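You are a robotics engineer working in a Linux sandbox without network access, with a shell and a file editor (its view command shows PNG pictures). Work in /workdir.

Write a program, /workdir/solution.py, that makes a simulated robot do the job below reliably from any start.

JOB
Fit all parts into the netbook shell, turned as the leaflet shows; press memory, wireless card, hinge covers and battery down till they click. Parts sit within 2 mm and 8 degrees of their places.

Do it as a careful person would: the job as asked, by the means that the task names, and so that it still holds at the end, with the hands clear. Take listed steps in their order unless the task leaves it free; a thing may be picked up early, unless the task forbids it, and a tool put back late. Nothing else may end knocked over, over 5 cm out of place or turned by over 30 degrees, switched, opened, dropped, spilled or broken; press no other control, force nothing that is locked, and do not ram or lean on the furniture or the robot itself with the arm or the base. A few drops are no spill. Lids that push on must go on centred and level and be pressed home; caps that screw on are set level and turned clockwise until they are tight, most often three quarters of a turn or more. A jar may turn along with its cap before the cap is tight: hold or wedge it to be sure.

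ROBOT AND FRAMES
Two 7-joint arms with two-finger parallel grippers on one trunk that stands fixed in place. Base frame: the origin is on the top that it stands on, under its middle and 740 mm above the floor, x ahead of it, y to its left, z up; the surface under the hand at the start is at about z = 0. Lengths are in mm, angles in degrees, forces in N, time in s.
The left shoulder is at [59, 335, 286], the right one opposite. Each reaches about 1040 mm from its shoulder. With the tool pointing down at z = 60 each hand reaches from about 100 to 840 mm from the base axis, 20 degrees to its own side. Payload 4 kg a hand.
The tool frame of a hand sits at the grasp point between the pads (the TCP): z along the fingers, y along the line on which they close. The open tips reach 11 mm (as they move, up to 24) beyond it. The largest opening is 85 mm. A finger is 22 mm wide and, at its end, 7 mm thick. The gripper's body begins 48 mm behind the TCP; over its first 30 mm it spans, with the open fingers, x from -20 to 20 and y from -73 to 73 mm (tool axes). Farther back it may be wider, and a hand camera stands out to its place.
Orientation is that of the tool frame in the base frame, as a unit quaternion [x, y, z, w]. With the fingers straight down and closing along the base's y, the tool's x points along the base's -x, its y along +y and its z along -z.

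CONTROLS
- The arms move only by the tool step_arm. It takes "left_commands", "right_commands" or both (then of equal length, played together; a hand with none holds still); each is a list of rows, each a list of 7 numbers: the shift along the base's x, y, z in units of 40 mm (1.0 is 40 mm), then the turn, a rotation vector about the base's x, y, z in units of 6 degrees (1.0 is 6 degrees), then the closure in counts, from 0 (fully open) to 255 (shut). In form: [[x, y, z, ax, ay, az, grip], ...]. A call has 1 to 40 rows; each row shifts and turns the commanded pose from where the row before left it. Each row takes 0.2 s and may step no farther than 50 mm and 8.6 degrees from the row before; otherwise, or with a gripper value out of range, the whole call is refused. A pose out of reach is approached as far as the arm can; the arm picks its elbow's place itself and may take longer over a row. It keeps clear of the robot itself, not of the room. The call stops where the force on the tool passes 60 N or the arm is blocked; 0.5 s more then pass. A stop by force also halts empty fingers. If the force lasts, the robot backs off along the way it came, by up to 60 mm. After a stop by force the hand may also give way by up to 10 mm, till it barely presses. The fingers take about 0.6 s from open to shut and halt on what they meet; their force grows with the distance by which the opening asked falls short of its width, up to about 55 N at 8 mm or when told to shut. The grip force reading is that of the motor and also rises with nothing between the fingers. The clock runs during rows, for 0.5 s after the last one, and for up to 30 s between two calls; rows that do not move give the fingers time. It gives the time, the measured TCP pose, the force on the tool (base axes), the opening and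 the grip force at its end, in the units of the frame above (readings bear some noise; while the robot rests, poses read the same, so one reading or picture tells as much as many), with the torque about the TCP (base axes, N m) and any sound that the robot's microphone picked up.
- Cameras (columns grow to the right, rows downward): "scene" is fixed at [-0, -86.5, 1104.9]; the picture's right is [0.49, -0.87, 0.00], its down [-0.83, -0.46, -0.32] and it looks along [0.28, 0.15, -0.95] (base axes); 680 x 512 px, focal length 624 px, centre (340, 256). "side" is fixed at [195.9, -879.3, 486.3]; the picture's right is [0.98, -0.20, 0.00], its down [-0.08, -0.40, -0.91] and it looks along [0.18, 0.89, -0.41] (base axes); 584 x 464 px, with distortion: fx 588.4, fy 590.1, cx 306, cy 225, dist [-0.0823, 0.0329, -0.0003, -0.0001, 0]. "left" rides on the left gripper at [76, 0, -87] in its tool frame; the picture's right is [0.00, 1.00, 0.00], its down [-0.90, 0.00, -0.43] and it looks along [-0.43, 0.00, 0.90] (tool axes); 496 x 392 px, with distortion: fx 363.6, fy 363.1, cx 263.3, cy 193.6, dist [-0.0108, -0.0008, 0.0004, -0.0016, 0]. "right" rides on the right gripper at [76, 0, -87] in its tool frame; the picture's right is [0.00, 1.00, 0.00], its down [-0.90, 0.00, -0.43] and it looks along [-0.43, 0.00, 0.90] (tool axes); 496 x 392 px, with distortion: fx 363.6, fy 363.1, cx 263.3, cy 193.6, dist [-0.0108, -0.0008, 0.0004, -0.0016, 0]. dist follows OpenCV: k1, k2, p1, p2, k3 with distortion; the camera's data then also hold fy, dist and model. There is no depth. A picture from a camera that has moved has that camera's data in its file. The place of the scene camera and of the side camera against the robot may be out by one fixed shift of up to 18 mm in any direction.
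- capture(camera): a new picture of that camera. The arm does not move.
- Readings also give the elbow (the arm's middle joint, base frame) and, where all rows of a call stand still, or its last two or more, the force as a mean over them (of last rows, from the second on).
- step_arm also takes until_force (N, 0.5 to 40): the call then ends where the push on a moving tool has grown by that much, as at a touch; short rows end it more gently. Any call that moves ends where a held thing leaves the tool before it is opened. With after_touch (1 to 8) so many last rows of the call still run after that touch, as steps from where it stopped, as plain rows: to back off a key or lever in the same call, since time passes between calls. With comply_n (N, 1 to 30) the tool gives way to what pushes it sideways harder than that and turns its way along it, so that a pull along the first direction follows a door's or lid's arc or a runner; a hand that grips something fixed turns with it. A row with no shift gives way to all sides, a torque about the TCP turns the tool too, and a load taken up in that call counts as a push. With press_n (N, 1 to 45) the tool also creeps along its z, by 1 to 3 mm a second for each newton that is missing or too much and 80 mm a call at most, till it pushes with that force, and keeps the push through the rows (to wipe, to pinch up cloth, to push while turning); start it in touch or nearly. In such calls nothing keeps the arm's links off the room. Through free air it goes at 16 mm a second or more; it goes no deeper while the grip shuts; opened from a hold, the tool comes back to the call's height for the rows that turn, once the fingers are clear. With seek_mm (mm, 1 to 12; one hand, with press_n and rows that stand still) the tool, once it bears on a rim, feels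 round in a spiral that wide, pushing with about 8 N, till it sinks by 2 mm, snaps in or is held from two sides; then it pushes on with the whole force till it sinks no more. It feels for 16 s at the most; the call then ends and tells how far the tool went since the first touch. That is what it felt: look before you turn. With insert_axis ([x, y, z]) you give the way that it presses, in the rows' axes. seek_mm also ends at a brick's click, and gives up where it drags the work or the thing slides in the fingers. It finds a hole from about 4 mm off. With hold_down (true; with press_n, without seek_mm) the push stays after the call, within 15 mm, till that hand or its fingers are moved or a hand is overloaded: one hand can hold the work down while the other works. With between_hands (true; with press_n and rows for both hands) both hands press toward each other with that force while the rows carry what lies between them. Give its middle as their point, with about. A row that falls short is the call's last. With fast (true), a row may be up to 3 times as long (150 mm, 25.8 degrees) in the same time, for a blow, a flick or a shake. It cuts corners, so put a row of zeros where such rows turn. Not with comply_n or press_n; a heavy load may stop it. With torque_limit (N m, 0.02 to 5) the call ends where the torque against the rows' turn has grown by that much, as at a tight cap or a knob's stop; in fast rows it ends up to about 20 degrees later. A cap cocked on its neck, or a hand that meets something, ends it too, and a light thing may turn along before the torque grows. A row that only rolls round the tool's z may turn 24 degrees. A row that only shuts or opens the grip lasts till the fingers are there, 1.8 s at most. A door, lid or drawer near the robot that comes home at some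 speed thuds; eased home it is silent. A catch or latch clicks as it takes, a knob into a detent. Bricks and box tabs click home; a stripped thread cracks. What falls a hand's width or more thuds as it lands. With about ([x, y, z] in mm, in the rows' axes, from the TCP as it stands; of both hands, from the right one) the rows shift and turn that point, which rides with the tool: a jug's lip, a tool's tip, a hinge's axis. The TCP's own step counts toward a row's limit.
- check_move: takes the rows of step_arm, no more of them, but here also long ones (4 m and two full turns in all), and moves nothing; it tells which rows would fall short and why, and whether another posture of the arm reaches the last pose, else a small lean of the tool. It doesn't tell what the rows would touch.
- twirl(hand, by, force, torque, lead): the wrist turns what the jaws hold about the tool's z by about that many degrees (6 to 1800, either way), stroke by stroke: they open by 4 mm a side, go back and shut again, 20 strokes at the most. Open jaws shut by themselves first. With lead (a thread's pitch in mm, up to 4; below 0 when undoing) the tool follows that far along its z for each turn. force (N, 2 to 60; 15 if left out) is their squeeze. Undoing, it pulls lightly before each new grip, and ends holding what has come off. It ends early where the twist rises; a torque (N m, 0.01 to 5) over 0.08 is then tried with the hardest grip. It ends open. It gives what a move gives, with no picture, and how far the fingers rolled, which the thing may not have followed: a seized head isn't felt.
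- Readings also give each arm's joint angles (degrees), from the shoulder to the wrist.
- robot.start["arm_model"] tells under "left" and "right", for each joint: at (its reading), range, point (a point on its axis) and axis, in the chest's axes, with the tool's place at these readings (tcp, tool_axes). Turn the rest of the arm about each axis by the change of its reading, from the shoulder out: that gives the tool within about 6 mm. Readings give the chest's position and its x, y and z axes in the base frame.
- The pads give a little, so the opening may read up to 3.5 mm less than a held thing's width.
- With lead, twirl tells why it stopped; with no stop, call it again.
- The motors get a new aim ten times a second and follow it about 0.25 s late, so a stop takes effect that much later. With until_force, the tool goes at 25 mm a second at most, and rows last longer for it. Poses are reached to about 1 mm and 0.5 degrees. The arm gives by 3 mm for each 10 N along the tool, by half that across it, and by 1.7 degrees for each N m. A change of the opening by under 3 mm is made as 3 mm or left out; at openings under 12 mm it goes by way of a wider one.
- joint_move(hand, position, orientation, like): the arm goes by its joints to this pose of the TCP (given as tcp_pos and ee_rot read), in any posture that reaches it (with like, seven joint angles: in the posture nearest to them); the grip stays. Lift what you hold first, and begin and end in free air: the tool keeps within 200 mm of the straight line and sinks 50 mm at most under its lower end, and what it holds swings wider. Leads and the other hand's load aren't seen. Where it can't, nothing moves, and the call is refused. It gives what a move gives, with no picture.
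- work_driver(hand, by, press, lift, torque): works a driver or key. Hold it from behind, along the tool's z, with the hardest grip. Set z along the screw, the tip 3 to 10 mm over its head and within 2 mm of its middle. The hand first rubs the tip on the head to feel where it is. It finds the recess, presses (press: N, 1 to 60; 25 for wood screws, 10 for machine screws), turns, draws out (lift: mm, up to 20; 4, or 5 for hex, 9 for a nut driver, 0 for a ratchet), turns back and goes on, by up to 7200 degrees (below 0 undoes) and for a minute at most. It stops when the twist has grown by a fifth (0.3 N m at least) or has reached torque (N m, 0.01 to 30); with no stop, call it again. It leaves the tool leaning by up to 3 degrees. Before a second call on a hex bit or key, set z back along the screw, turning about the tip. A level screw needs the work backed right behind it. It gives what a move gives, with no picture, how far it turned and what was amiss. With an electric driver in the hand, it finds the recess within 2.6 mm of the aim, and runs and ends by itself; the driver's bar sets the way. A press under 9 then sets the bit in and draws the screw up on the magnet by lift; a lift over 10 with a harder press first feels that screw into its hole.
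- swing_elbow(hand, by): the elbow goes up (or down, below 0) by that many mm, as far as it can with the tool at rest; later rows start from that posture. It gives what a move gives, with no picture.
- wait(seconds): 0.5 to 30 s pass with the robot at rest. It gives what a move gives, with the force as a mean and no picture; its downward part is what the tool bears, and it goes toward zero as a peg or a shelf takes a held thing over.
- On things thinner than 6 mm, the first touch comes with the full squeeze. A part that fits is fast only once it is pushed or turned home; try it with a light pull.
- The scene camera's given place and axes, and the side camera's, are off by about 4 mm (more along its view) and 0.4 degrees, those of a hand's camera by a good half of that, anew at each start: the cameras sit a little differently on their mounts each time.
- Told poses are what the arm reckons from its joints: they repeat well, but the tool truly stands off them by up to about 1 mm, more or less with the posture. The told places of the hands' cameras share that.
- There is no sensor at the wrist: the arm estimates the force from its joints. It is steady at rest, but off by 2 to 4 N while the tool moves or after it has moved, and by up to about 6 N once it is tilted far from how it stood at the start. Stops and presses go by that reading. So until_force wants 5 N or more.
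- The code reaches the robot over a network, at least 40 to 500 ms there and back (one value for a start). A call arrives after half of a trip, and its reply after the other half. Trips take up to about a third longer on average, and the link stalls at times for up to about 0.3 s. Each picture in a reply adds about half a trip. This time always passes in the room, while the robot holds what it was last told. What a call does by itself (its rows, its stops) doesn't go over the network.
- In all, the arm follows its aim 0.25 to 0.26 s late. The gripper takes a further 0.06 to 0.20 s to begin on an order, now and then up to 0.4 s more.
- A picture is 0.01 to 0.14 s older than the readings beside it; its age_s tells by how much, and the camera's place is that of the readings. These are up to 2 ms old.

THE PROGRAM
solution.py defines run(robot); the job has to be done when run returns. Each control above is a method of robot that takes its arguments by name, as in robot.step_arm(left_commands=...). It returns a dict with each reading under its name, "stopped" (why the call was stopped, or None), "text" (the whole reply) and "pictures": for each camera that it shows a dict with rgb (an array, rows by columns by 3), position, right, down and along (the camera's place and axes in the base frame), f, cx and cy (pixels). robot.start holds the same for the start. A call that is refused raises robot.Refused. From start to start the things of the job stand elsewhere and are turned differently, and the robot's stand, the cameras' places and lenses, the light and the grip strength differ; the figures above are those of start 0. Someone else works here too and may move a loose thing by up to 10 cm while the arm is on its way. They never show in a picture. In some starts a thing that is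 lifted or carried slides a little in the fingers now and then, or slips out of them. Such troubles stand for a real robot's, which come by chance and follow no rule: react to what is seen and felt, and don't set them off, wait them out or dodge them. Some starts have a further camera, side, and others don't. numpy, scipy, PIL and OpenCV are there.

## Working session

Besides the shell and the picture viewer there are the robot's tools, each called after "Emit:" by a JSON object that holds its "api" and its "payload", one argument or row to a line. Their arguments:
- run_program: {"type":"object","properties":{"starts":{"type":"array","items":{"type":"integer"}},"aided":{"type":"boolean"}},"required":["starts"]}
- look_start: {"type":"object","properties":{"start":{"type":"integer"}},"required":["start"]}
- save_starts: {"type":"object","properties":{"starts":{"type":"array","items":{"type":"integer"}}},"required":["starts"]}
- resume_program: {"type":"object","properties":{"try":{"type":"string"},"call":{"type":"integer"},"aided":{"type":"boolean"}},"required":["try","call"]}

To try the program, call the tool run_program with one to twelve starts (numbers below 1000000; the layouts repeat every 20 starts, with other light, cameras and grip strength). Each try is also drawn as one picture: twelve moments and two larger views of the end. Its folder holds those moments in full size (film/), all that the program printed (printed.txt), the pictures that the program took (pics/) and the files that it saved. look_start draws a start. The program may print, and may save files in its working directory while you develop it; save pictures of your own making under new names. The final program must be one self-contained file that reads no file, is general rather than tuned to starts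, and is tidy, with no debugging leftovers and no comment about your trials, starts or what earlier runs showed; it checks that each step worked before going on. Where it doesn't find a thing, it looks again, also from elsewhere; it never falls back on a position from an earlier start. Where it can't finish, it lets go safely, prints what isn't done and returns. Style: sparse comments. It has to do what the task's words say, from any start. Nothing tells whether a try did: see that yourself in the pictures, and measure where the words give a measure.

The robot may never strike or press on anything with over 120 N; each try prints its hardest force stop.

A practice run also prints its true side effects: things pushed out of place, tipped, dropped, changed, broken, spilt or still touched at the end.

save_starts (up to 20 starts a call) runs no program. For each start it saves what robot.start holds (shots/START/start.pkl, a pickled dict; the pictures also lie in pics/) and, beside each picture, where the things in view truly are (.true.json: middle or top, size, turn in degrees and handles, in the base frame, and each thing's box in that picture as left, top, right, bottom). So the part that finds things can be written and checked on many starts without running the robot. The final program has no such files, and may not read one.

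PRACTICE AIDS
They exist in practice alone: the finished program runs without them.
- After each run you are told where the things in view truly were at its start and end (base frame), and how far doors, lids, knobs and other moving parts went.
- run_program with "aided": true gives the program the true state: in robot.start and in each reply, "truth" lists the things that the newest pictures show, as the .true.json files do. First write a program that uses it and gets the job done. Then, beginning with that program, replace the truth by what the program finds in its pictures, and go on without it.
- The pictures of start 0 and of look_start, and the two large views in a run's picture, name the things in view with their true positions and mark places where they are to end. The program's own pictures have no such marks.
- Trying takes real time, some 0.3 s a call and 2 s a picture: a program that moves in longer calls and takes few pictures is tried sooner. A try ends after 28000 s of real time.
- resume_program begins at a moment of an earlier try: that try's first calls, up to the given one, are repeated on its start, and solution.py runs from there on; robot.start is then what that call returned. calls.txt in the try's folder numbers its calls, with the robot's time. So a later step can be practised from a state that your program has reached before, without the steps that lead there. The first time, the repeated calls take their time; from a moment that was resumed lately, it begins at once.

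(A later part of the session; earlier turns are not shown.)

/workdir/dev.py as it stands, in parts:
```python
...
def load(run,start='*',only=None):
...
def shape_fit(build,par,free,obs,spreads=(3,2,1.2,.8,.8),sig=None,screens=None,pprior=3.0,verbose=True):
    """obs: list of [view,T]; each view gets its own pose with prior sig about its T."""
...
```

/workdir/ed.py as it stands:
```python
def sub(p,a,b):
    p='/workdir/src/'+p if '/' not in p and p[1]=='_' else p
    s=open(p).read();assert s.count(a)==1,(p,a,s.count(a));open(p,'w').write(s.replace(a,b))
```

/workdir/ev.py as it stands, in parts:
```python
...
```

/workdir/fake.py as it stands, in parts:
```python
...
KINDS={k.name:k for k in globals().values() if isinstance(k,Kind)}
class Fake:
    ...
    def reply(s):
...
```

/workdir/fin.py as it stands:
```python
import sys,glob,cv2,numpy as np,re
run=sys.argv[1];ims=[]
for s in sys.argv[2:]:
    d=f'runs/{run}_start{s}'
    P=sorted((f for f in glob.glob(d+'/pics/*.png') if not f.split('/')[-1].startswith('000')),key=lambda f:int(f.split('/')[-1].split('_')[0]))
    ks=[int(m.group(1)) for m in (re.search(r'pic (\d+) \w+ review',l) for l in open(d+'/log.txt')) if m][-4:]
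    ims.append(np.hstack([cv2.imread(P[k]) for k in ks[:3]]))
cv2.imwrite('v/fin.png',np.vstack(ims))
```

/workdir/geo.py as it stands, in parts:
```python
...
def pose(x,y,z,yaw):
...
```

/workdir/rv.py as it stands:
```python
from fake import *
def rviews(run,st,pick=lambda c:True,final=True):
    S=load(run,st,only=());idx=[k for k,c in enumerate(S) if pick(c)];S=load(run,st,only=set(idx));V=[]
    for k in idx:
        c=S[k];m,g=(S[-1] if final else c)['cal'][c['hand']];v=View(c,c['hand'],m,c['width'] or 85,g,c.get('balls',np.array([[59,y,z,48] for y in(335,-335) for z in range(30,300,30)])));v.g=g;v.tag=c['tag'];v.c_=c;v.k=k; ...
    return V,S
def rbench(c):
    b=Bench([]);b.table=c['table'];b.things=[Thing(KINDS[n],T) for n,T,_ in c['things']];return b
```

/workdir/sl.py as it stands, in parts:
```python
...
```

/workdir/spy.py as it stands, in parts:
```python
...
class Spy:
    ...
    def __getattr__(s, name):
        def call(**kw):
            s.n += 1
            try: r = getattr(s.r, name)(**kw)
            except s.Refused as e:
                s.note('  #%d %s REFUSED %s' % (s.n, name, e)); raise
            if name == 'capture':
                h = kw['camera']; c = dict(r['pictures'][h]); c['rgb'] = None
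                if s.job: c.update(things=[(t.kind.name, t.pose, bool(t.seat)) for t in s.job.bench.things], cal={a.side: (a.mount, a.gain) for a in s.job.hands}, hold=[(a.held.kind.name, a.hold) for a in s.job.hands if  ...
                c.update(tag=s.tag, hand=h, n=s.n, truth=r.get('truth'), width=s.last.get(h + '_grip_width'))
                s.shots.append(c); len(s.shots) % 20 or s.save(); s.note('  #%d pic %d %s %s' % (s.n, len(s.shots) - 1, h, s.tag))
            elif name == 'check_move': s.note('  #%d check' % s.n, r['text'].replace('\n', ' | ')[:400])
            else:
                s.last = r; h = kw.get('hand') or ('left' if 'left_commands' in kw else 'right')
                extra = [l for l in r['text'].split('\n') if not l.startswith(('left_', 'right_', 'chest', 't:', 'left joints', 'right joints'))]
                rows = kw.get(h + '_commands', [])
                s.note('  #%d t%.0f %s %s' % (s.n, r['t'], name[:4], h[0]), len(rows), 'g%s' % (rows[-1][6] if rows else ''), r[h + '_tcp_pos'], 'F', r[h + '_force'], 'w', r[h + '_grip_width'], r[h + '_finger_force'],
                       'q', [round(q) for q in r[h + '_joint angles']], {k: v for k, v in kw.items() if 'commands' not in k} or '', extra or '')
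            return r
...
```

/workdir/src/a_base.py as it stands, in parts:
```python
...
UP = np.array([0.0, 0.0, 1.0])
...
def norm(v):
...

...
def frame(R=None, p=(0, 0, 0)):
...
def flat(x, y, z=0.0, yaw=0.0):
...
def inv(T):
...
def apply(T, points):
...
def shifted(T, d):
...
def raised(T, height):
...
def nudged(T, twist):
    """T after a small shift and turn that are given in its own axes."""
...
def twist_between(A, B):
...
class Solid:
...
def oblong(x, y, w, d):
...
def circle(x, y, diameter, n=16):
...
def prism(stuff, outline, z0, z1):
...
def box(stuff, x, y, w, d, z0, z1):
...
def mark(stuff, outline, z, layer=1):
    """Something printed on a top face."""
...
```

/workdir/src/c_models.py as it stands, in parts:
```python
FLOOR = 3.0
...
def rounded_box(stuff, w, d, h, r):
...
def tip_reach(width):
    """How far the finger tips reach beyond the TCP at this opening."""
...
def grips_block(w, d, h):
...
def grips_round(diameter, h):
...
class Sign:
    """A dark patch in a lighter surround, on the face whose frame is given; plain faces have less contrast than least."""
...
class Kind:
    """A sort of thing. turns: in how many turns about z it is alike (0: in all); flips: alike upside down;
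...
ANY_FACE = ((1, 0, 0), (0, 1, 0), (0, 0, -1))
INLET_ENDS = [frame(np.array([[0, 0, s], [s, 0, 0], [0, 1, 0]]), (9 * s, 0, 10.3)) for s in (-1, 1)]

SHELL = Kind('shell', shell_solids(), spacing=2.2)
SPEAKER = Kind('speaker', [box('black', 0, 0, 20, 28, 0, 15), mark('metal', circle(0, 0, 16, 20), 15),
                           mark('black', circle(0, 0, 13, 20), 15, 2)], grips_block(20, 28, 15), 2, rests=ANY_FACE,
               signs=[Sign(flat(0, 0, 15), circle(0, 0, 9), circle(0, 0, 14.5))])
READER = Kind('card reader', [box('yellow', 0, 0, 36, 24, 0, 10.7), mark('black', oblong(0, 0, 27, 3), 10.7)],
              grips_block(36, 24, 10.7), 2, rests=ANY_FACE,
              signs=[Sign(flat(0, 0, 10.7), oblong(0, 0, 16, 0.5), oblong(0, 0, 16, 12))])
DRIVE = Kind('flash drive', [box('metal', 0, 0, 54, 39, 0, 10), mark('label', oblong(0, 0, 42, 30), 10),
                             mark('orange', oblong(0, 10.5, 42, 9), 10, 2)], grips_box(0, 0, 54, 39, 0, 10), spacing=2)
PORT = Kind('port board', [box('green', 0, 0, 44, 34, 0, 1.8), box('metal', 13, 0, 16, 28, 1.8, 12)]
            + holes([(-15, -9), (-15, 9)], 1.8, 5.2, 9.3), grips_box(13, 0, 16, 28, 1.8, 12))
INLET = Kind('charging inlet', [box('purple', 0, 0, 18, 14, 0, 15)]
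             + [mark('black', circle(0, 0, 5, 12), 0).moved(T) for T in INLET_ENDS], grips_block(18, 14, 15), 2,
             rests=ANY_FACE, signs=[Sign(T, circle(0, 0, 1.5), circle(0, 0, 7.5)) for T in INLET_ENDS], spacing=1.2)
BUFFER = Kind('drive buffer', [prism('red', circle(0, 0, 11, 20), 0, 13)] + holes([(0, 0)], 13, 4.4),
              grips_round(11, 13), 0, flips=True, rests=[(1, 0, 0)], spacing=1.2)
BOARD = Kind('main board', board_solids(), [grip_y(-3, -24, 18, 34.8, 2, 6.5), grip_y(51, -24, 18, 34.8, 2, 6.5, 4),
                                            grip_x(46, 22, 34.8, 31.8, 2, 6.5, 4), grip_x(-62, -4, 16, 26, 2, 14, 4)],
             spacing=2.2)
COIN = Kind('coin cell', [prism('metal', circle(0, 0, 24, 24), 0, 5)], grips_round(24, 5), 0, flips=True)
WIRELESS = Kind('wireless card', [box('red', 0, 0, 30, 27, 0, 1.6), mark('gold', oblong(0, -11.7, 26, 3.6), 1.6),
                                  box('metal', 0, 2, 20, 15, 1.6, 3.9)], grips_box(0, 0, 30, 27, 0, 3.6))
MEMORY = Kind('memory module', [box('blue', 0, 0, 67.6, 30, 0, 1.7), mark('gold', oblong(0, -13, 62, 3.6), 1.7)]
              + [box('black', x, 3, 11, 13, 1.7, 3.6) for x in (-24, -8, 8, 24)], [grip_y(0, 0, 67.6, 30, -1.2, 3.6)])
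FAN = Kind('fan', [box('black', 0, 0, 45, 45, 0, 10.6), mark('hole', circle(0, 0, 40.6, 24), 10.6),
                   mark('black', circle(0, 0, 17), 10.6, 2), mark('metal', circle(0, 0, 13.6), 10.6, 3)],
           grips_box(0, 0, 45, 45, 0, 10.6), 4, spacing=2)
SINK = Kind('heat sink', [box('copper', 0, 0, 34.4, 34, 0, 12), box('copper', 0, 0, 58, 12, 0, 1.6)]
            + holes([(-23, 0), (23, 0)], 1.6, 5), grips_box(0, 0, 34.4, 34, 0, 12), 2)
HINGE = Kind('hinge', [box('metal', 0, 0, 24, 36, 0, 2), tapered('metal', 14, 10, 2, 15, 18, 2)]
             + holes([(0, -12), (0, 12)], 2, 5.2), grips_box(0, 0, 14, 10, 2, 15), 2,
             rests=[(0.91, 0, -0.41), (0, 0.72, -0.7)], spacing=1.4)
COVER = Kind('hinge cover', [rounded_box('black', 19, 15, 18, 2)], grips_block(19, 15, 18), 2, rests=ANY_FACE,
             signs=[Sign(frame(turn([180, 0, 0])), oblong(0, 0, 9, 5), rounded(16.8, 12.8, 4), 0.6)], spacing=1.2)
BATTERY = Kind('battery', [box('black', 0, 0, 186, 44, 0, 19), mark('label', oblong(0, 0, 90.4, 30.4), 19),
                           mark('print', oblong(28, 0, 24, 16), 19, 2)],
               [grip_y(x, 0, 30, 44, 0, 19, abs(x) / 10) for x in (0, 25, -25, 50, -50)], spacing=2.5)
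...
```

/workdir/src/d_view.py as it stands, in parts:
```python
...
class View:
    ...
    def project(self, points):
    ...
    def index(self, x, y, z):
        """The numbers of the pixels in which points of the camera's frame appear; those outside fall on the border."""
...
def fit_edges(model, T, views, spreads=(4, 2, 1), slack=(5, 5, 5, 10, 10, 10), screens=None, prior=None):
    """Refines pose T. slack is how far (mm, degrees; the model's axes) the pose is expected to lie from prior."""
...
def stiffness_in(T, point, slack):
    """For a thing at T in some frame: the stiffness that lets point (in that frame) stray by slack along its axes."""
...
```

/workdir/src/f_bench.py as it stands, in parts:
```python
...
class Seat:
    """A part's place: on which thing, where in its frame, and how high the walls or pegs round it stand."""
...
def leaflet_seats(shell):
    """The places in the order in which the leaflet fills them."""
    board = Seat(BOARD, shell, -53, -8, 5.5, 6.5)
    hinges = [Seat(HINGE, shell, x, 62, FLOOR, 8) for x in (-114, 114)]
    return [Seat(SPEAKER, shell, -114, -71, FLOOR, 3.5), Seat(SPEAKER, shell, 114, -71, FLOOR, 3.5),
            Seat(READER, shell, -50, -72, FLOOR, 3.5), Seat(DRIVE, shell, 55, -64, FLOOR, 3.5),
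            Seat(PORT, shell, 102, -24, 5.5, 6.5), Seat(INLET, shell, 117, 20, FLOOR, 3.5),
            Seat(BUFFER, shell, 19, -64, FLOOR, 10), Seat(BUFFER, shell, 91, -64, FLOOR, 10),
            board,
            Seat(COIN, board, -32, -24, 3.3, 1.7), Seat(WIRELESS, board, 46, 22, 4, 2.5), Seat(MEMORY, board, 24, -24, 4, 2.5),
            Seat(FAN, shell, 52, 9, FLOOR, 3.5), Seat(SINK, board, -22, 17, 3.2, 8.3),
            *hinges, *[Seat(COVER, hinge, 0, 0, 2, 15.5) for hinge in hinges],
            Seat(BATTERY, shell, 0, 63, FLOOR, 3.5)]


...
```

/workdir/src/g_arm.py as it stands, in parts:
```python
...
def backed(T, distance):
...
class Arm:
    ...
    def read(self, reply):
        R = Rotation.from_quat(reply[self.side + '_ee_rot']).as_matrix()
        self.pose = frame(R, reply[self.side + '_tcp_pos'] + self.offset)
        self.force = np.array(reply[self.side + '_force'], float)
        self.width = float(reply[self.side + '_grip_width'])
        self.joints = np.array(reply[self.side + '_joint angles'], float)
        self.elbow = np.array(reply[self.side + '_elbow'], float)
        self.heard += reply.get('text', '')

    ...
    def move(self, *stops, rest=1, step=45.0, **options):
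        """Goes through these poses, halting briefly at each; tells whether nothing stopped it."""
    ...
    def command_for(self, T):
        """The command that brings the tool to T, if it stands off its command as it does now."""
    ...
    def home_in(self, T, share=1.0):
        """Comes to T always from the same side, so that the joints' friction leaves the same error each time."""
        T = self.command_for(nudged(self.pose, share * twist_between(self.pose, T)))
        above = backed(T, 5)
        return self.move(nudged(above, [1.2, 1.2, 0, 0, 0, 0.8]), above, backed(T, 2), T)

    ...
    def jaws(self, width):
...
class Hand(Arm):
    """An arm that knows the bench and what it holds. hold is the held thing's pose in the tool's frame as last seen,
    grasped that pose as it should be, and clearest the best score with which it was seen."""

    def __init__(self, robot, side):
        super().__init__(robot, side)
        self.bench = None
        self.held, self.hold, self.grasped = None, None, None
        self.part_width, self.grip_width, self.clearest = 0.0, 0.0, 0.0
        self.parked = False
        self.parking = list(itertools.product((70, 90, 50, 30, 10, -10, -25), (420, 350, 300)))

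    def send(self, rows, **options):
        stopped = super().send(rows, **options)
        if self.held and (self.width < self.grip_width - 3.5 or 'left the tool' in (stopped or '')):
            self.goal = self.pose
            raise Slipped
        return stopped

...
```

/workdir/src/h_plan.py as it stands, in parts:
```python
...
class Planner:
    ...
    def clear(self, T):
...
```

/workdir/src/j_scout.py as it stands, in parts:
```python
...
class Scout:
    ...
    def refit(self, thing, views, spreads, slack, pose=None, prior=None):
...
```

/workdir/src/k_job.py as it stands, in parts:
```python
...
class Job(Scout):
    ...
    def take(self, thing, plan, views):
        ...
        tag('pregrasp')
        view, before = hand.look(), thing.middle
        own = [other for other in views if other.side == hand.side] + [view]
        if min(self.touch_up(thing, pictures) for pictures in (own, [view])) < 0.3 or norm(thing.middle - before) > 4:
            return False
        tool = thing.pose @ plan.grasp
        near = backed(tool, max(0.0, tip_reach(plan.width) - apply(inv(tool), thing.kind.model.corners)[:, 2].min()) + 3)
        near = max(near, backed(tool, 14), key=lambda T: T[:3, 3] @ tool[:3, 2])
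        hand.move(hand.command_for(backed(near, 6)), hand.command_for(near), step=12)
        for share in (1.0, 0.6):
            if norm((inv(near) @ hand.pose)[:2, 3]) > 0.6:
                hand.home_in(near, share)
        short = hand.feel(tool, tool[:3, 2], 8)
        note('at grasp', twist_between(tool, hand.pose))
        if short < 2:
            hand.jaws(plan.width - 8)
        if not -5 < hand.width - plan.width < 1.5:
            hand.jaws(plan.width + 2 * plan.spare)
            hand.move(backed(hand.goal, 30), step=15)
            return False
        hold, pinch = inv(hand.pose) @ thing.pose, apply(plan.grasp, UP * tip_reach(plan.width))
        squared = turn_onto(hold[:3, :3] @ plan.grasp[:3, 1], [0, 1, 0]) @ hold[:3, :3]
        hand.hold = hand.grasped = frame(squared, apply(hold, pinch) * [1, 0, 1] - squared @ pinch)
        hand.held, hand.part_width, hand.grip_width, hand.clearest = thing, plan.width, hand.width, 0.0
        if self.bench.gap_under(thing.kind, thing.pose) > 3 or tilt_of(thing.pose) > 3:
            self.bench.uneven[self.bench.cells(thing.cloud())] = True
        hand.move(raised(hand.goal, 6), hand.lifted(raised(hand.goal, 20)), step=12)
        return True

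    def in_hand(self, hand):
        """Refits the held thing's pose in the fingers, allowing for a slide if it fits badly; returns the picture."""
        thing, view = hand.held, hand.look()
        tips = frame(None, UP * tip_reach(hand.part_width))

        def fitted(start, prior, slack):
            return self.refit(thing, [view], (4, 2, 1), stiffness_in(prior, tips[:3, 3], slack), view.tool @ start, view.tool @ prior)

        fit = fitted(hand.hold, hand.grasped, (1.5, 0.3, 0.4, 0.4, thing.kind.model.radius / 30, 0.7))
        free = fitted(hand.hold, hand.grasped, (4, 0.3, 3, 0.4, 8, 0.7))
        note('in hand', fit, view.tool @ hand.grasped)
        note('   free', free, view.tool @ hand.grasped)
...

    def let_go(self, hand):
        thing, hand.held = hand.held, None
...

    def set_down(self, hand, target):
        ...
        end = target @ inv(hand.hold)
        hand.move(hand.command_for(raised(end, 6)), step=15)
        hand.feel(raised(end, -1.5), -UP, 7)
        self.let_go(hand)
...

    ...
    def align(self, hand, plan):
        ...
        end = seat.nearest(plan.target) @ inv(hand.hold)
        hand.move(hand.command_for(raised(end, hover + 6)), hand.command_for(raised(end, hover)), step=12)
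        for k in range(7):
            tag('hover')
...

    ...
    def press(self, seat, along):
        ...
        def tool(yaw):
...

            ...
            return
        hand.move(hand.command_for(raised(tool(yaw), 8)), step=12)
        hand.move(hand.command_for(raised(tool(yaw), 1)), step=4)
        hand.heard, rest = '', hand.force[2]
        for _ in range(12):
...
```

```bash
cd /workdir && export OMP_NUM_THREADS=1 OPENBLAS_NUM_THREADS=1 && grep -h "^PLAN" runs/014_start[046]/log.txt | sed 's/np.float64//g; s/array//' | sort -k2,3 | awk '{$1="";print}' | cut -c1-100 | grep -v "speaker\|reader\|drive\|port\|fan" ; cat > sf.py <<'EOF'
from rv import *
def obs_of(name,tags,runs=((14,0),(14,4),(14,6))):
    obs=[]
    for run,st in runs:
        V,S=rviews(run,st,lambda c:c['tag'] in [t+' '+name for t in tags])
        for v in V:
            later=S[min(v.k+4,len(S)-1)]
            for c in S[v.k:]:
                if c['tag']!=v.tag: later=c;break
            ts=[T for n,T,_ in later['things'] if n==name]
            if ts:
                T=min(ts,key=lambda T:norm(v.project(T[:3,3])-v.c))
                if fit_edges(KINDS[name].model,T,[v],(2,1),(1,1,1,1,1,1)).score>.4: obs.append([v,T])
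    return obs
def go(name,build,par,tags=('inspect',)):
    obs=obs_of(name,tags);print(name,len(obs),end=' ')
    p,Ts=shape_fit(build,par,list(par),obs,spreads=(2,1.2,.8,.8),sig=[.4,.4,.4,.3,.3,.3],screens=own_fingers)
    print('   z',np.array([apply(T,KINDS[name].model.corners)[:,2].min() for T in Ts])[::3])
go('coin cell',lambda p:[Solid(prism('metal',circle(0,0,p['d'],24),0,5).points,'metal',True)],dict(d=24))
go('charging inlet',lambda p:[box('purple',0,0,p['w'],p['d'],0,p['h'])],dict(w=18,d=14,h=15))
go('battery',lambda p:[box('black',0,0,p['w'],p['d'],0,p['h']),mark('label',oblong(0,0,p['a'],p['b']),p['h'])],dict(w=186,d=44,h=19,a=90.4,b=30.4))
go('hinge cover',lambda p:[rounded_box('black',p['w'],p['d'],p['h'],2)],dict(w=19,d=15,h=18))
go('speaker',lambda p:[box('black',0,0,p['w'],p['d'],0,p['h']), mark('metal', circle(0, 0, 16, 20), p['h']),mark('black', circle(0, 0, 13, 20), p['h'], 2)],dict(w=20,d=28,h=15))
go('card reader',lambda p:[box('yellow',0,0,p['w'],p['d'],0,p['h']),mark('black', oblong(0, 0, 27, 3), p['h'])],dict(w=36,d=24,h=10.7))
EOF
timeout 500 python sf.py; python -c "
import json;d=json.load(open('/workdir/shots/0/pics/000_scene.true.json'))
for t in (d if isinstance(d,list) else d.get('things',d)): print(t.get('name'),t.get('size'),end='; ')"
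```

```text
 battery ('left', 0, (2.7), 44, 4.0, 0.0, 'seat', ([ 0. , 0. , 31.08]), 6, 0)
 battery ('right', 0, (0.7), 44, 4.0, 0.0, 'seat', ([ 0. , 0. , 31.08]), 0, 0)
 battery ('right', 0, (0.9), 44, 4.0, 0.0, 'seat', ([ 0. , 0. , 31.08]), 0, 0)
 battery ('right', 0, (1.7), 44, 4.0, 0.0, 'seat', ([ 0. , 0. , 31.08]), 0, 0)
 battery ('right', 32, (3.9), 44, 4.0, 0.0, 'seat', ([ 0. , 0. , 31.08]), 6, 0)
 charging inlet ('right', 32, (1.3), 18, 4.0, 0.0, 'seat', ([ 0. , 0. , 31.92]), 0, 0)
 charging inlet ('right', 64, (3.1), 14, 4.0, 0.0, 'seat', ([ 0. , 0. , 29.48]), 0, 0)
 charging inlet ('right', 64, (3.5), 14, 4.0, 0.0, 'seat', ([ 0. , 0. , 29.48]), 0, 0)
 coin cell ('right', 160, (2.9), 24, 4.0, (1.4), 'seat', ([ 0. , 0. , 24.43]), 0, 0)
 coin cell ('right', 192, (3.6), 24, 4.0, 0.0, 'seat', ([ 0. , 0. , 26.49]), 9, 0)
 coin cell ('right', 224, (2.9), 24, 4.0, (1.4), 'seat', ([ 0. , 0. , 24.43]), 0, 0)
 coin cell ('right', 224, (4.3), 24, 4.0, 0.0, 'seat', ([ 0. , 0. , 26.47]), 10, 0)
 coin cell ('right', 352, (3.8), 24, 4.0, 0.0, 'seat', ([ 0. , 0. , 25.97]), 10, 0)
 coin cell ('right', 544, (3.9), 24, 4.0, (1.4), 'seat', ([ 0. , 0. , 24.43]), 0, 0)
 coin cell ('right', 96, (3.4), 24, 4.0, (1.4), 'seat', ([-1.55, 5.8 , 24.43]), 0, 0)
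 coin cell ('right', 96, (3.9), 24, 4.0, 0.0, 'seat', ([ 0. , 0. , 26.19]), 8, 0)
 heat sink ('left', 64, (1.7), 34, 4.0, 0.0, 'seat', ([ 0. , 0. , 29.61]), 0, 0)
 heat sink ('left', 96, (1.5), 34, 4.0, 0.0, 'seat', ([-2. , 0. , 25.34]), 0, 0)
 heat sink ('right', 96, (1.4), 34, 4.0, 0.0, 'seat', ([ 2. , 0. , 25.34]), 0, 0)
 hinge ('left', 64, (1.3), 10, 4.0, 0.0, 'seat', ([ 0., 0., 33.]), 0, 0)
 hinge ('left', 64, (1.8), 10, 4.0, 0.0, 'seat', ([ 0., 0., 33.]), 0, 0)
 hinge ('left', 93, (7.3), 10, 4.0, 0.0, ([ 227.5 , -192.5 , 7.72]), array([-11.71, 0. , 29.63]), 1,
 hinge ('right', 31, (4.0), 14, 4.0, 0.0, 'seat', ([ 0. , 2.96, 33.64]), 11, 11)
 hinge ('right', 64, (2.6), 10, 4.0, 0.0, 'seat', ([ 0., 0., 33.]), 0, 0)
 hinge ('right', 94, (7.0), 10, 4.0, 0.0, 'seat', ([-9.45, 0. , 31.31]), 4, 23)
 hinge ('right', 96, (2.5), 10, 4.0, 0.0, 'seat', ([ 0., 0., 33.]), 15, 0)
 hinge cover ('left', 0, (1.9), 19, 4.0, 0.0, 'seat', ([ 0. , 0. , 32.36]), 0, 0)
 hinge cover ('left', 30, (7.2), 19, 4.0, 0.0, 'seat', ([ 0. , 9.75, 32.53]), 22, 23)
 hinge cover ('left', 96, (0.9), 15, 4.0, 0.0, 'seat', ([ 0. , 0. , 32.47]), 0, 0)
 hinge cover ('right', 31, (5.0), 19, 4.0, 0.0, 'seat', ([ 0. , 4.8 , 33.13]), 11, 11)
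 hinge cover ('right', 63, (5.3), 19, 4.0, 0.0, 'seat', ([ 0. , -4.8 , 33.13]), 11, 11)
 hinge cover ('right', 64, (1.0), 15, 4.0, 0.0, 'seat', ([ 0. , 0. , 32.47]), 0, 0)
 hinge cover ('right', 69, (13.3), 15, 4.0, 0.0, ([ 417.5 , -205.74, 9.18]), array([22.67, 0. , 24.1
 hinge cover ('right', 96, (0.8), 15, 4.0, 0.0, 'seat', ([ 0. , 0. , 32.47]), 0, 0)
 main board ('left', 0, (3.8), 34.8, 4.0, 0.0, 'seat', ([ 3. , -24. , 25.66]), 8, 0)
 main board ('left', 0, (4.4), 34.8, 4.0, 0.0, 'seat', ([ 3. , -24. , 25.66]), 9, 0)
 main board ('left', 192, (10.1), 16, 4.0, 0.0, 'seat', ([-62. , 0. , 29.45]), 0, 0)
 memory module ('right', 0, (1.6), 30, 4.0, 0.0, 'seat', ([ 0. , 0. , 22.51]), 0, 0)
 memory module ('right', 0, (1.6), 30, 4.0, 0.0, 'seat', ([ 0. , 0. , 22.51]), 0, 0)
 memory module ('right', 0, (2.3), 30, 4.0, 0.0, 'seat', ([ 0. , 0. , 22.51]), 0, 0)
 wireless card ('right', 0, (3.7), 30, 4.0, (2.3), 'seat', ([ 0. , 0. , 23.91]), 0, 0)
 wireless card ('right', 0, (3.7), 30, 4.0, (2.3), 'seat', ([ 0. , 0. , 23.91]), 0, 0)
 wireless card ('right', 0, (3.7), 30, 4.0, (2.3), 'seat', ([ 0. , 0. , 23.91]), 0, 0)
coin cell 30 rms 0.23 d=24.01(0.03)
   z [14.48 17.13 19.78 14.96 16.81 16.92 14.88 17.33 17.11 17.  ]
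charging inlet 9 rms 0.17 w=18.09(0.06) d=14.05(0.06) h=14.39(0.11)
   z [8.26 8.29 0.62]
battery 15 rms 0.18 w=186.13(0.10) d=43.95(0.04) h=18.98(0.07) a=90.30(0.07) b=30.17(0.04)
   z [ 8.44 12.57  0.91 13.23  0.68]
hinge cover 30 rms 0.21 w=19.22(0.04) d=15.21(0.03) h=17.88(0.06)
   z [-0.25 -0.02  0.17  8.28  7.89  8.27  7.47  7.78  8.32  7.91]
speaker 24 rms 0.17 w=20.04(0.03) d=28.09(0.04) h=14.30(0.05)
   z [0.01 8.16 8.3  0.17 0.44 0.39 0.51 0.09]
card reader 12 rms 0.14 w=36.18(0.05) d=24.14(0.05) h=10.18(0.06)
   z [8.38 0.26 8.52 8.89]
green main board [140.0, 86.0, 15.0]; coin cell [24.0, 24.0, 5.0]; copper heat sink [58.0, 34.0, 12.0]; flat fan [45.0, 45.0, 11.0]; port board [44.0, 34.0, 12.0]; flash drive [54.0, 39.0, 10.0]; card reader [36.0, 24.0, 11.0]; charging inlet [18.0, 14.0, 15.0]; netbook speaker [20.0, 28.0, 15.0]; drive buffer [11.0, 11.0, 13.0]; lid hinge [24.0, 36.0, 18.0]; netbook speaker [20.0, 28.0, 15.0]; drive buffer [11.0, 11.0, 13.0]; lid hinge [24.0, 36.0, 18.0]; blue memory module [68.0, 30.0, 4.0]; wireless card [30.0, 27.0, 4.0]; 
```

```bash
cd /workdir && export OMP_NUM_THREADS=1 OPENBLAS_NUM_THREADS=1 && cat > e1.py <<'EOF'
from ed import sub
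sub('c_models.py',"""SPEAKER = Kind('speaker', [box('black', 0, 0, 20, 28, 0, 15), mark('metal', circle(0, 0, 16, 20), 15),
                           mark('black', circle(0, 0, 13, 20), 15, 2)], grips_block(20, 28, 15), 2, rests=ANY_FACE,
               signs=[Sign(flat(0, 0, 15), circle(0, 0, 9), circle(0, 0, 14.5))])
READER = Kind('card reader', [box('yellow', 0, 0, 36, 24, 0, 10.7), mark('black', oblong(0, 0, 27, 3), 10.7)],
              grips_block(36, 24, 10.7), 2, rests=ANY_FACE,
              signs=[Sign(flat(0, 0, 10.7), oblong(0, 0, 16, 0.5), oblong(0, 0, 16, 12))])""",
"""SPEAKER = Kind('speaker', [box('black', 0, 0, 20, 28, 0, 14.4), mark('metal', circle(0, 0, 16, 20), 14.4),
                           mark('black', circle(0, 0, 13, 20), 14.4, 2)], grips_block(20, 28, 14.4), 2, rests=ANY_FACE,
               signs=[Sign(flat(0, 0, 14.4), circle(0, 0, 9), circle(0, 0, 14.5))])
READER = Kind('card reader', [box('yellow', 0, 0, 36.1, 24.1, 0, 10.3), mark('black', oblong(0, 0, 27, 3), 10.3)],
              grips_block(36, 24, 10.3), 2, rests=ANY_FACE,
              signs=[Sign(flat(0, 0, 10.3), oblong(0, 0, 16, 0.5), oblong(0, 0, 16, 12))])""")
sub('c_models.py',"[box('purple', 0, 0, 18, 14, 0, 15)]","[box('purple', 0, 0, 18, 14, 0, 14.4)]")
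sub('c_models.py',"grips_block(18, 14, 15)","grips_block(18, 14, 14.4)")
sub('c_models.py',"(9 * s, 0, 10.3)","(9 * s, 0, 10)")
sub('c_models.py',"rounded_box('black', 19, 15, 18, 2)","rounded_box('black', 19.2, 15.2, 18, 2)")
sub('c_models.py',"""COIN = Kind('coin cell', [prism('metal', circle(0, 0, 24, 24), 0, 5)], grips_round(24, 5), 0, flips=True)""",
"""# The coin's side mirrors what is round it, so only the rim of its top is looked for.
COIN = Kind('coin cell', [Solid(prism('metal', circle(0, 0, 24, 24), 0, 5).points, 'metal', True)], grips_round(24, 5), 0)""")
sub('f_bench.py',"""    board = Seat(BOARD, shell, -53, -8, 5.5, 6.5)
    hinges = [Seat(HINGE, shell, x, 62, FLOOR, 8) for x in (-114, 114)]
    return [Seat(SPEAKER, shell, -114, -71, FLOOR, 3.5), Seat(SPEAKER, shell, 114, -71, FLOOR, 3.5),
            Seat(READER, shell, -50, -72, FLOOR, 3.5), Seat(DRIVE, shell, 55, -64, FLOOR, 3.5),
            Seat(PORT, shell, 102, -24, 5.5, 6.5), Seat(INLET, shell, 117, 20, FLOOR, 3.5),
            Seat(BUFFER, shell, 19, -64, FLOOR, 10), Seat(BUFFER, shell, 91, -64, FLOOR, 10),
            board,
            Seat(COIN, board, -32, -24, 3.3, 1.7), Seat(WIRELESS, board, 46, 22, 4, 2.5), Seat(MEMORY, board, 24, -24, 4, 2.5),
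            Seat(FAN, shell, 52, 9, FLOOR, 3.5), Seat(SINK, board, -22, 17, 3.2, 8.3),
            *hinges, *[Seat(COVER, hinge, 0, 0, 2, 15.5) for hinge in hinges],
            Seat(BATTERY, shell, 0, 63, FLOOR, 3.5)]""",
"""    board = Seat(BOARD, shell, -53, -8, 5.7, 6.5)
    hinges = [Seat(HINGE, shell, x, 62, 3.5, 7.5) for x in (-114, 114)]
    return [Seat(SPEAKER, shell, -114, -71, 3.5, 3), Seat(SPEAKER, shell, 114, -71, 3.5, 3),
            Seat(READER, shell, -50, -72, 3.6, 3), Seat(DRIVE, shell, 55, -64, 3.4, 3.1),
            Seat(PORT, shell, 102, -24, 5.8, 6.2), Seat(INLET, shell, 117, 20, 3.4, 3.1),
            Seat(BUFFER, shell, 19, -64, 3.1, 10), Seat(BUFFER, shell, 91, -64, 3.1, 10),
            board,
            Seat(COIN, board, -32, -24, 3.1, 1.9), Seat(WIRELESS, board, 46, 22, 4.3, 1.5), Seat(MEMORY, board, 24, -24, 4.4, 1.5),
            Seat(FAN, shell, 52, 9, 3.4, 3.1), Seat(SINK, board, -22, 17, 3.4, 8.1),
            *hinges, *[Seat(COVER, hinge, 0, 0, 2.6, 14.5) for hinge in hinges],
            Seat(BATTERY, shell, 0, 63, 4.2, 2)]""")
sub('g_arm.py',"""        self.width = float(reply[self.side + '_grip_width'])
""","""        self.width = float(reply[self.side + '_grip_width'])
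        self.squeeze = float(reply[self.side + '_finger_force'])
""")
sub('g_arm.py',"""        if self.held and (self.width < self.grip_width - 3.5 or 'left the tool' in (stopped or '')):""",
"""        if self.held and (self.width < self.grip_width - 3.5 or self.squeeze < 2 or 'left the tool' in (stopped or '')):""")
sub('g_arm.py',"""        return self.move(nudged(above, [1.2, 1.2, 0, 0, 0, 0.8]), above, backed(T, 2), T)""",
"""        return self.move(nudged(above, [1.2, 1.2, 0, 0, 0, 0.8]), above, backed(T, 2), T, until_force=12)""")
sub('g_arm.py',"""    """+'"""'+"""An arm that knows the bench and what it holds. hold is the held thing's pose in the tool's frame as last seen,
    grasped that pose as it should be, and clearest the best score with which it was seen."""+'"""',
"""    """+'"""'+"""An arm that knows the bench and what it holds.
    hold is the held thing's pose in the tool's frame as last seen, and grasped that pose as it should be."""+'"""')
sub('g_arm.py',"self.part_width, self.grip_width, self.clearest = 0.0, 0.0, 0.0","self.part_width, self.grip_width = 0.0, 0.0")
sub('k_job.py',"""            hand.jaws(plan.width - 8)
        if not -5 < hand.width - plan.width < 1.5:""","""            hand.jaws(plan.width - (2 if thing.kind is BUFFER else 8))
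        if hand.squeeze < 4 or not -5 < hand.width - plan.width < 1.5:""")
sub('k_job.py',"hand.held, hand.part_width, hand.grip_width, hand.clearest = thing, plan.width, hand.width, 0.0","hand.held, hand.part_width, hand.grip_width = thing, plan.width, hand.width")
s=open('src/k_job.py').read()
a=s.index("        def fitted(start, prior, slack):");b=s.index("    def let_go")
s=s[:a]+"""        usual = view.tool @ hand.grasped

        def fitted(start, slack):
            return self.refit(thing, [view], (4, 2, 1), stiffness_in(hand.grasped, tips[:3, 3], slack), view.tool @ start, usual)

        fit = fitted(hand.hold, (0.8, 0.3, 0.4, 0.4, thing.kind.model.radius / 30, 0.7))
        slid = max((fitted(nudged(tips, [0, 0, z, 0, pitch, 0]) @ inv(tips) @ hand.grasped, (1, 0.3, 5, 0.4, 8, 0.7))
                    for z, pitch in ((0, 0), (3.5, 0), (7, 0), (-3.5, 0), (2, 15), (2, -15))), key=lambda other: other.score)
        note('in hand', fit, usual)
        note('   free', slid, usual)
        astray = norm((fit.pose - usual)[:3] @ np.r_[thing.kind.model.middle, 1]) > 1.2
        if slid.count > 0.7 * fit.count and slid.score > (fit.score - 0.02 if astray else 1.4 * fit.score + 0.05):
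            note('   slid', slid, usual)
            fit, hand.grasped = slid, inv(view.tool) @ slid.pose
        thing.pose, hand.hold = fit.pose, inv(view.tool) @ fit.pose
        return view

"""+s[b:]
s=s.replace("        tips = frame(None, UP * tip_reach(hand.part_width))\n\n        usual","        tips = frame(None, UP * tip_reach(hand.part_width))\n        usual")
open('src/k_job.py','w').write(s)
EOF
python e1.py && cat > t14.py <<'EOF'
from rv import *
import types,collections
run=int(sys.argv[1]);L=[]
def note(*a):
    if isinstance(a[1],Fit): L.append((a[0].strip(),a[1].score,a[1].count,twist_between(a[2],a[1].pose)))
import dev;dev.note=note
R=collections.defaultdict(list)
for st in map(int,sys.argv[2:]):
    V,S=rviews(run,st,lambda c:c['hold'],final=False);g=None
    for v in V:
        c=v.c_;name,hold=c['hold'][0]
        if c['tag'] in('carry','set down'): g=hold;h=hold
        if name=='drive buffer':continue
        job=Job.__new__(Job);job.bench=rbench(c)
        th=min((t for t in job.bench.things if t.kind.name==name),key=lambda t:min(norm(t.pose[:3,3]-(v.tool@hold)[:3,3]),1e9 if c['tag'] not in('carry','set down') else 1e9))
        hand=types.SimpleNamespace(held=th,hold=h,grasped=g,part_width=round(c['width']+1),look=lambda:v)
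        L.clear();t0=time.time();job.in_hand(hand);h=hand.hold
        R[name].append([L[0][1],L[1][1],time.time()-t0,*twist_between(g,h)[:3]])
        if len(L)>2: print(st,v.k,name,c['tag'],L[0][1:],L[2][1:]);h=g
for k,v in R.items(): v=np.array(v);print('%-16s'%k,len(v),'min %.2f'%v[:,0].min(),np.median(v,0),'maxgain %.2f'%(v[:,1]/v[:,0]).max(),abs(v[:,3:]).max(0))
EOF
timeout 550 python t14.py 14 0 4 6 2
```

```text
speaker          30 min 0.68 [ 0.75  0.75  0.11 -0.13 -0.02  0.18] maxgain 1.10 [0.61 0.82 0.49]
card reader      16 min 0.73 [ 0.83  0.84  0.1  -0.   -0.05  0.11] maxgain 1.10 [0.16 0.45 0.39]
flash drive      13 min 0.71 [ 0.74  0.74  0.13  0.18 -0.03  0.13] maxgain 1.01 [0.32 0.38 0.24]
port board       15 min 0.65 [ 0.69  0.71  0.14  0.02 -0.24  0.08] maxgain 1.03 [0.18 0.67 0.5 ]
charging inlet   22 min 0.46 [0.54 0.58 0.09 0.15 0.02 0.05] maxgain 1.39 [0.39 0.45 0.19]
main board       17 min 0.43 [ 0.5   0.51  0.31  0.07 -0.2   0.13] maxgain 1.01 [0.19 0.31 0.33]
coin cell        23 min 0.73 [ 0.79  0.86  0.09 -0.33  0.01  0.08] maxgain 1.21 [0.51 0.35 0.19]
wireless card    12 min 0.64 [ 0.68  0.7   0.13  0.   -0.02  0.06] maxgain 1.06 [0.14 0.56 0.17]
memory module    13 min 0.65 [ 0.72  0.73  0.19  0.18 -0.01  0.19] maxgain 1.03 [0.48 0.25 0.35]
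fan              15 min 0.56 [0.64 0.64 0.15 0.18 0.1  0.13] maxgain 1.01 [0.36 0.39 0.3 ]
heat sink        14 min 0.51 [ 0.6   0.6   0.12 -0.13 -0.   -0.08] maxgain 1.06 [0.63 0.23 0.23]
hinge            24 min 0.41 [ 0.63  0.66  0.1   0.02 -0.04 -0.15] maxgain 1.27 [0.61 0.55 0.21]
hinge cover      37 min 0.53 [ 0.75  0.8   0.09 -0.04 -0.   -0.08] maxgain 1.26 [0.24 0.41 0.48]
battery          30 min 0.60 [0.72 0.72 0.17 0.03 0.02 0.15] maxgain 1.02 [0.5  0.44 0.53]
```

```bash
cd /workdir && cat > e1.py <<'EOF'
from ed import sub
sub('g_arm.py',"""        return self.move(nudged(above, [1.2, 1.2, 0, 0, 0, 0.8]), above, backed(T, 2), T, until_force=12)
""","""        return self.move(nudged(above, [1.2, 1.2, 0, 0, 0, 0.8]), above, backed(T, 2), T, until_force=12)

    def approach(self, T, way):
        \"\"\"Comes gently to T, the last bit along this way; tells whether it met nothing.\"\"\"
        return self.move(self.command_for(shifted(T, -6 * way)), self.command_for(T), step=5, until_force=12)
""")
sub('k_job.py',"""        hand.move(hand.command_for(backed(near, 6)), hand.command_for(near), step=12)
""","""        hand.approach(near, tool[:3, 2])
""")
sub('k_job.py',"""        hand.move(hand.command_for(raised(end, 6)), step=15)
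""","""        hand.approach(raised(end, 6), -UP)
""")
sub('k_job.py',"""        hand.move(hand.command_for(raised(end, hover + 6)), hand.command_for(raised(end, hover)), step=12)
""","""        hand.approach(raised(end, hover), -UP)
""")
sub('k_job.py',"""        hand.move(hand.command_for(raised(tool(yaw), 8)), step=12)
        hand.move(hand.command_for(raised(tool(yaw), 1)), step=4)
""","""        hand.approach(raised(tool(yaw), 1), -UP)
""")
sub('/workdir/spy.py',"r[h + '_finger_force'],","r[h + '_finger_force'],")
EOF
python e1.py && ./mk.sh
```

```text
(no output)
```

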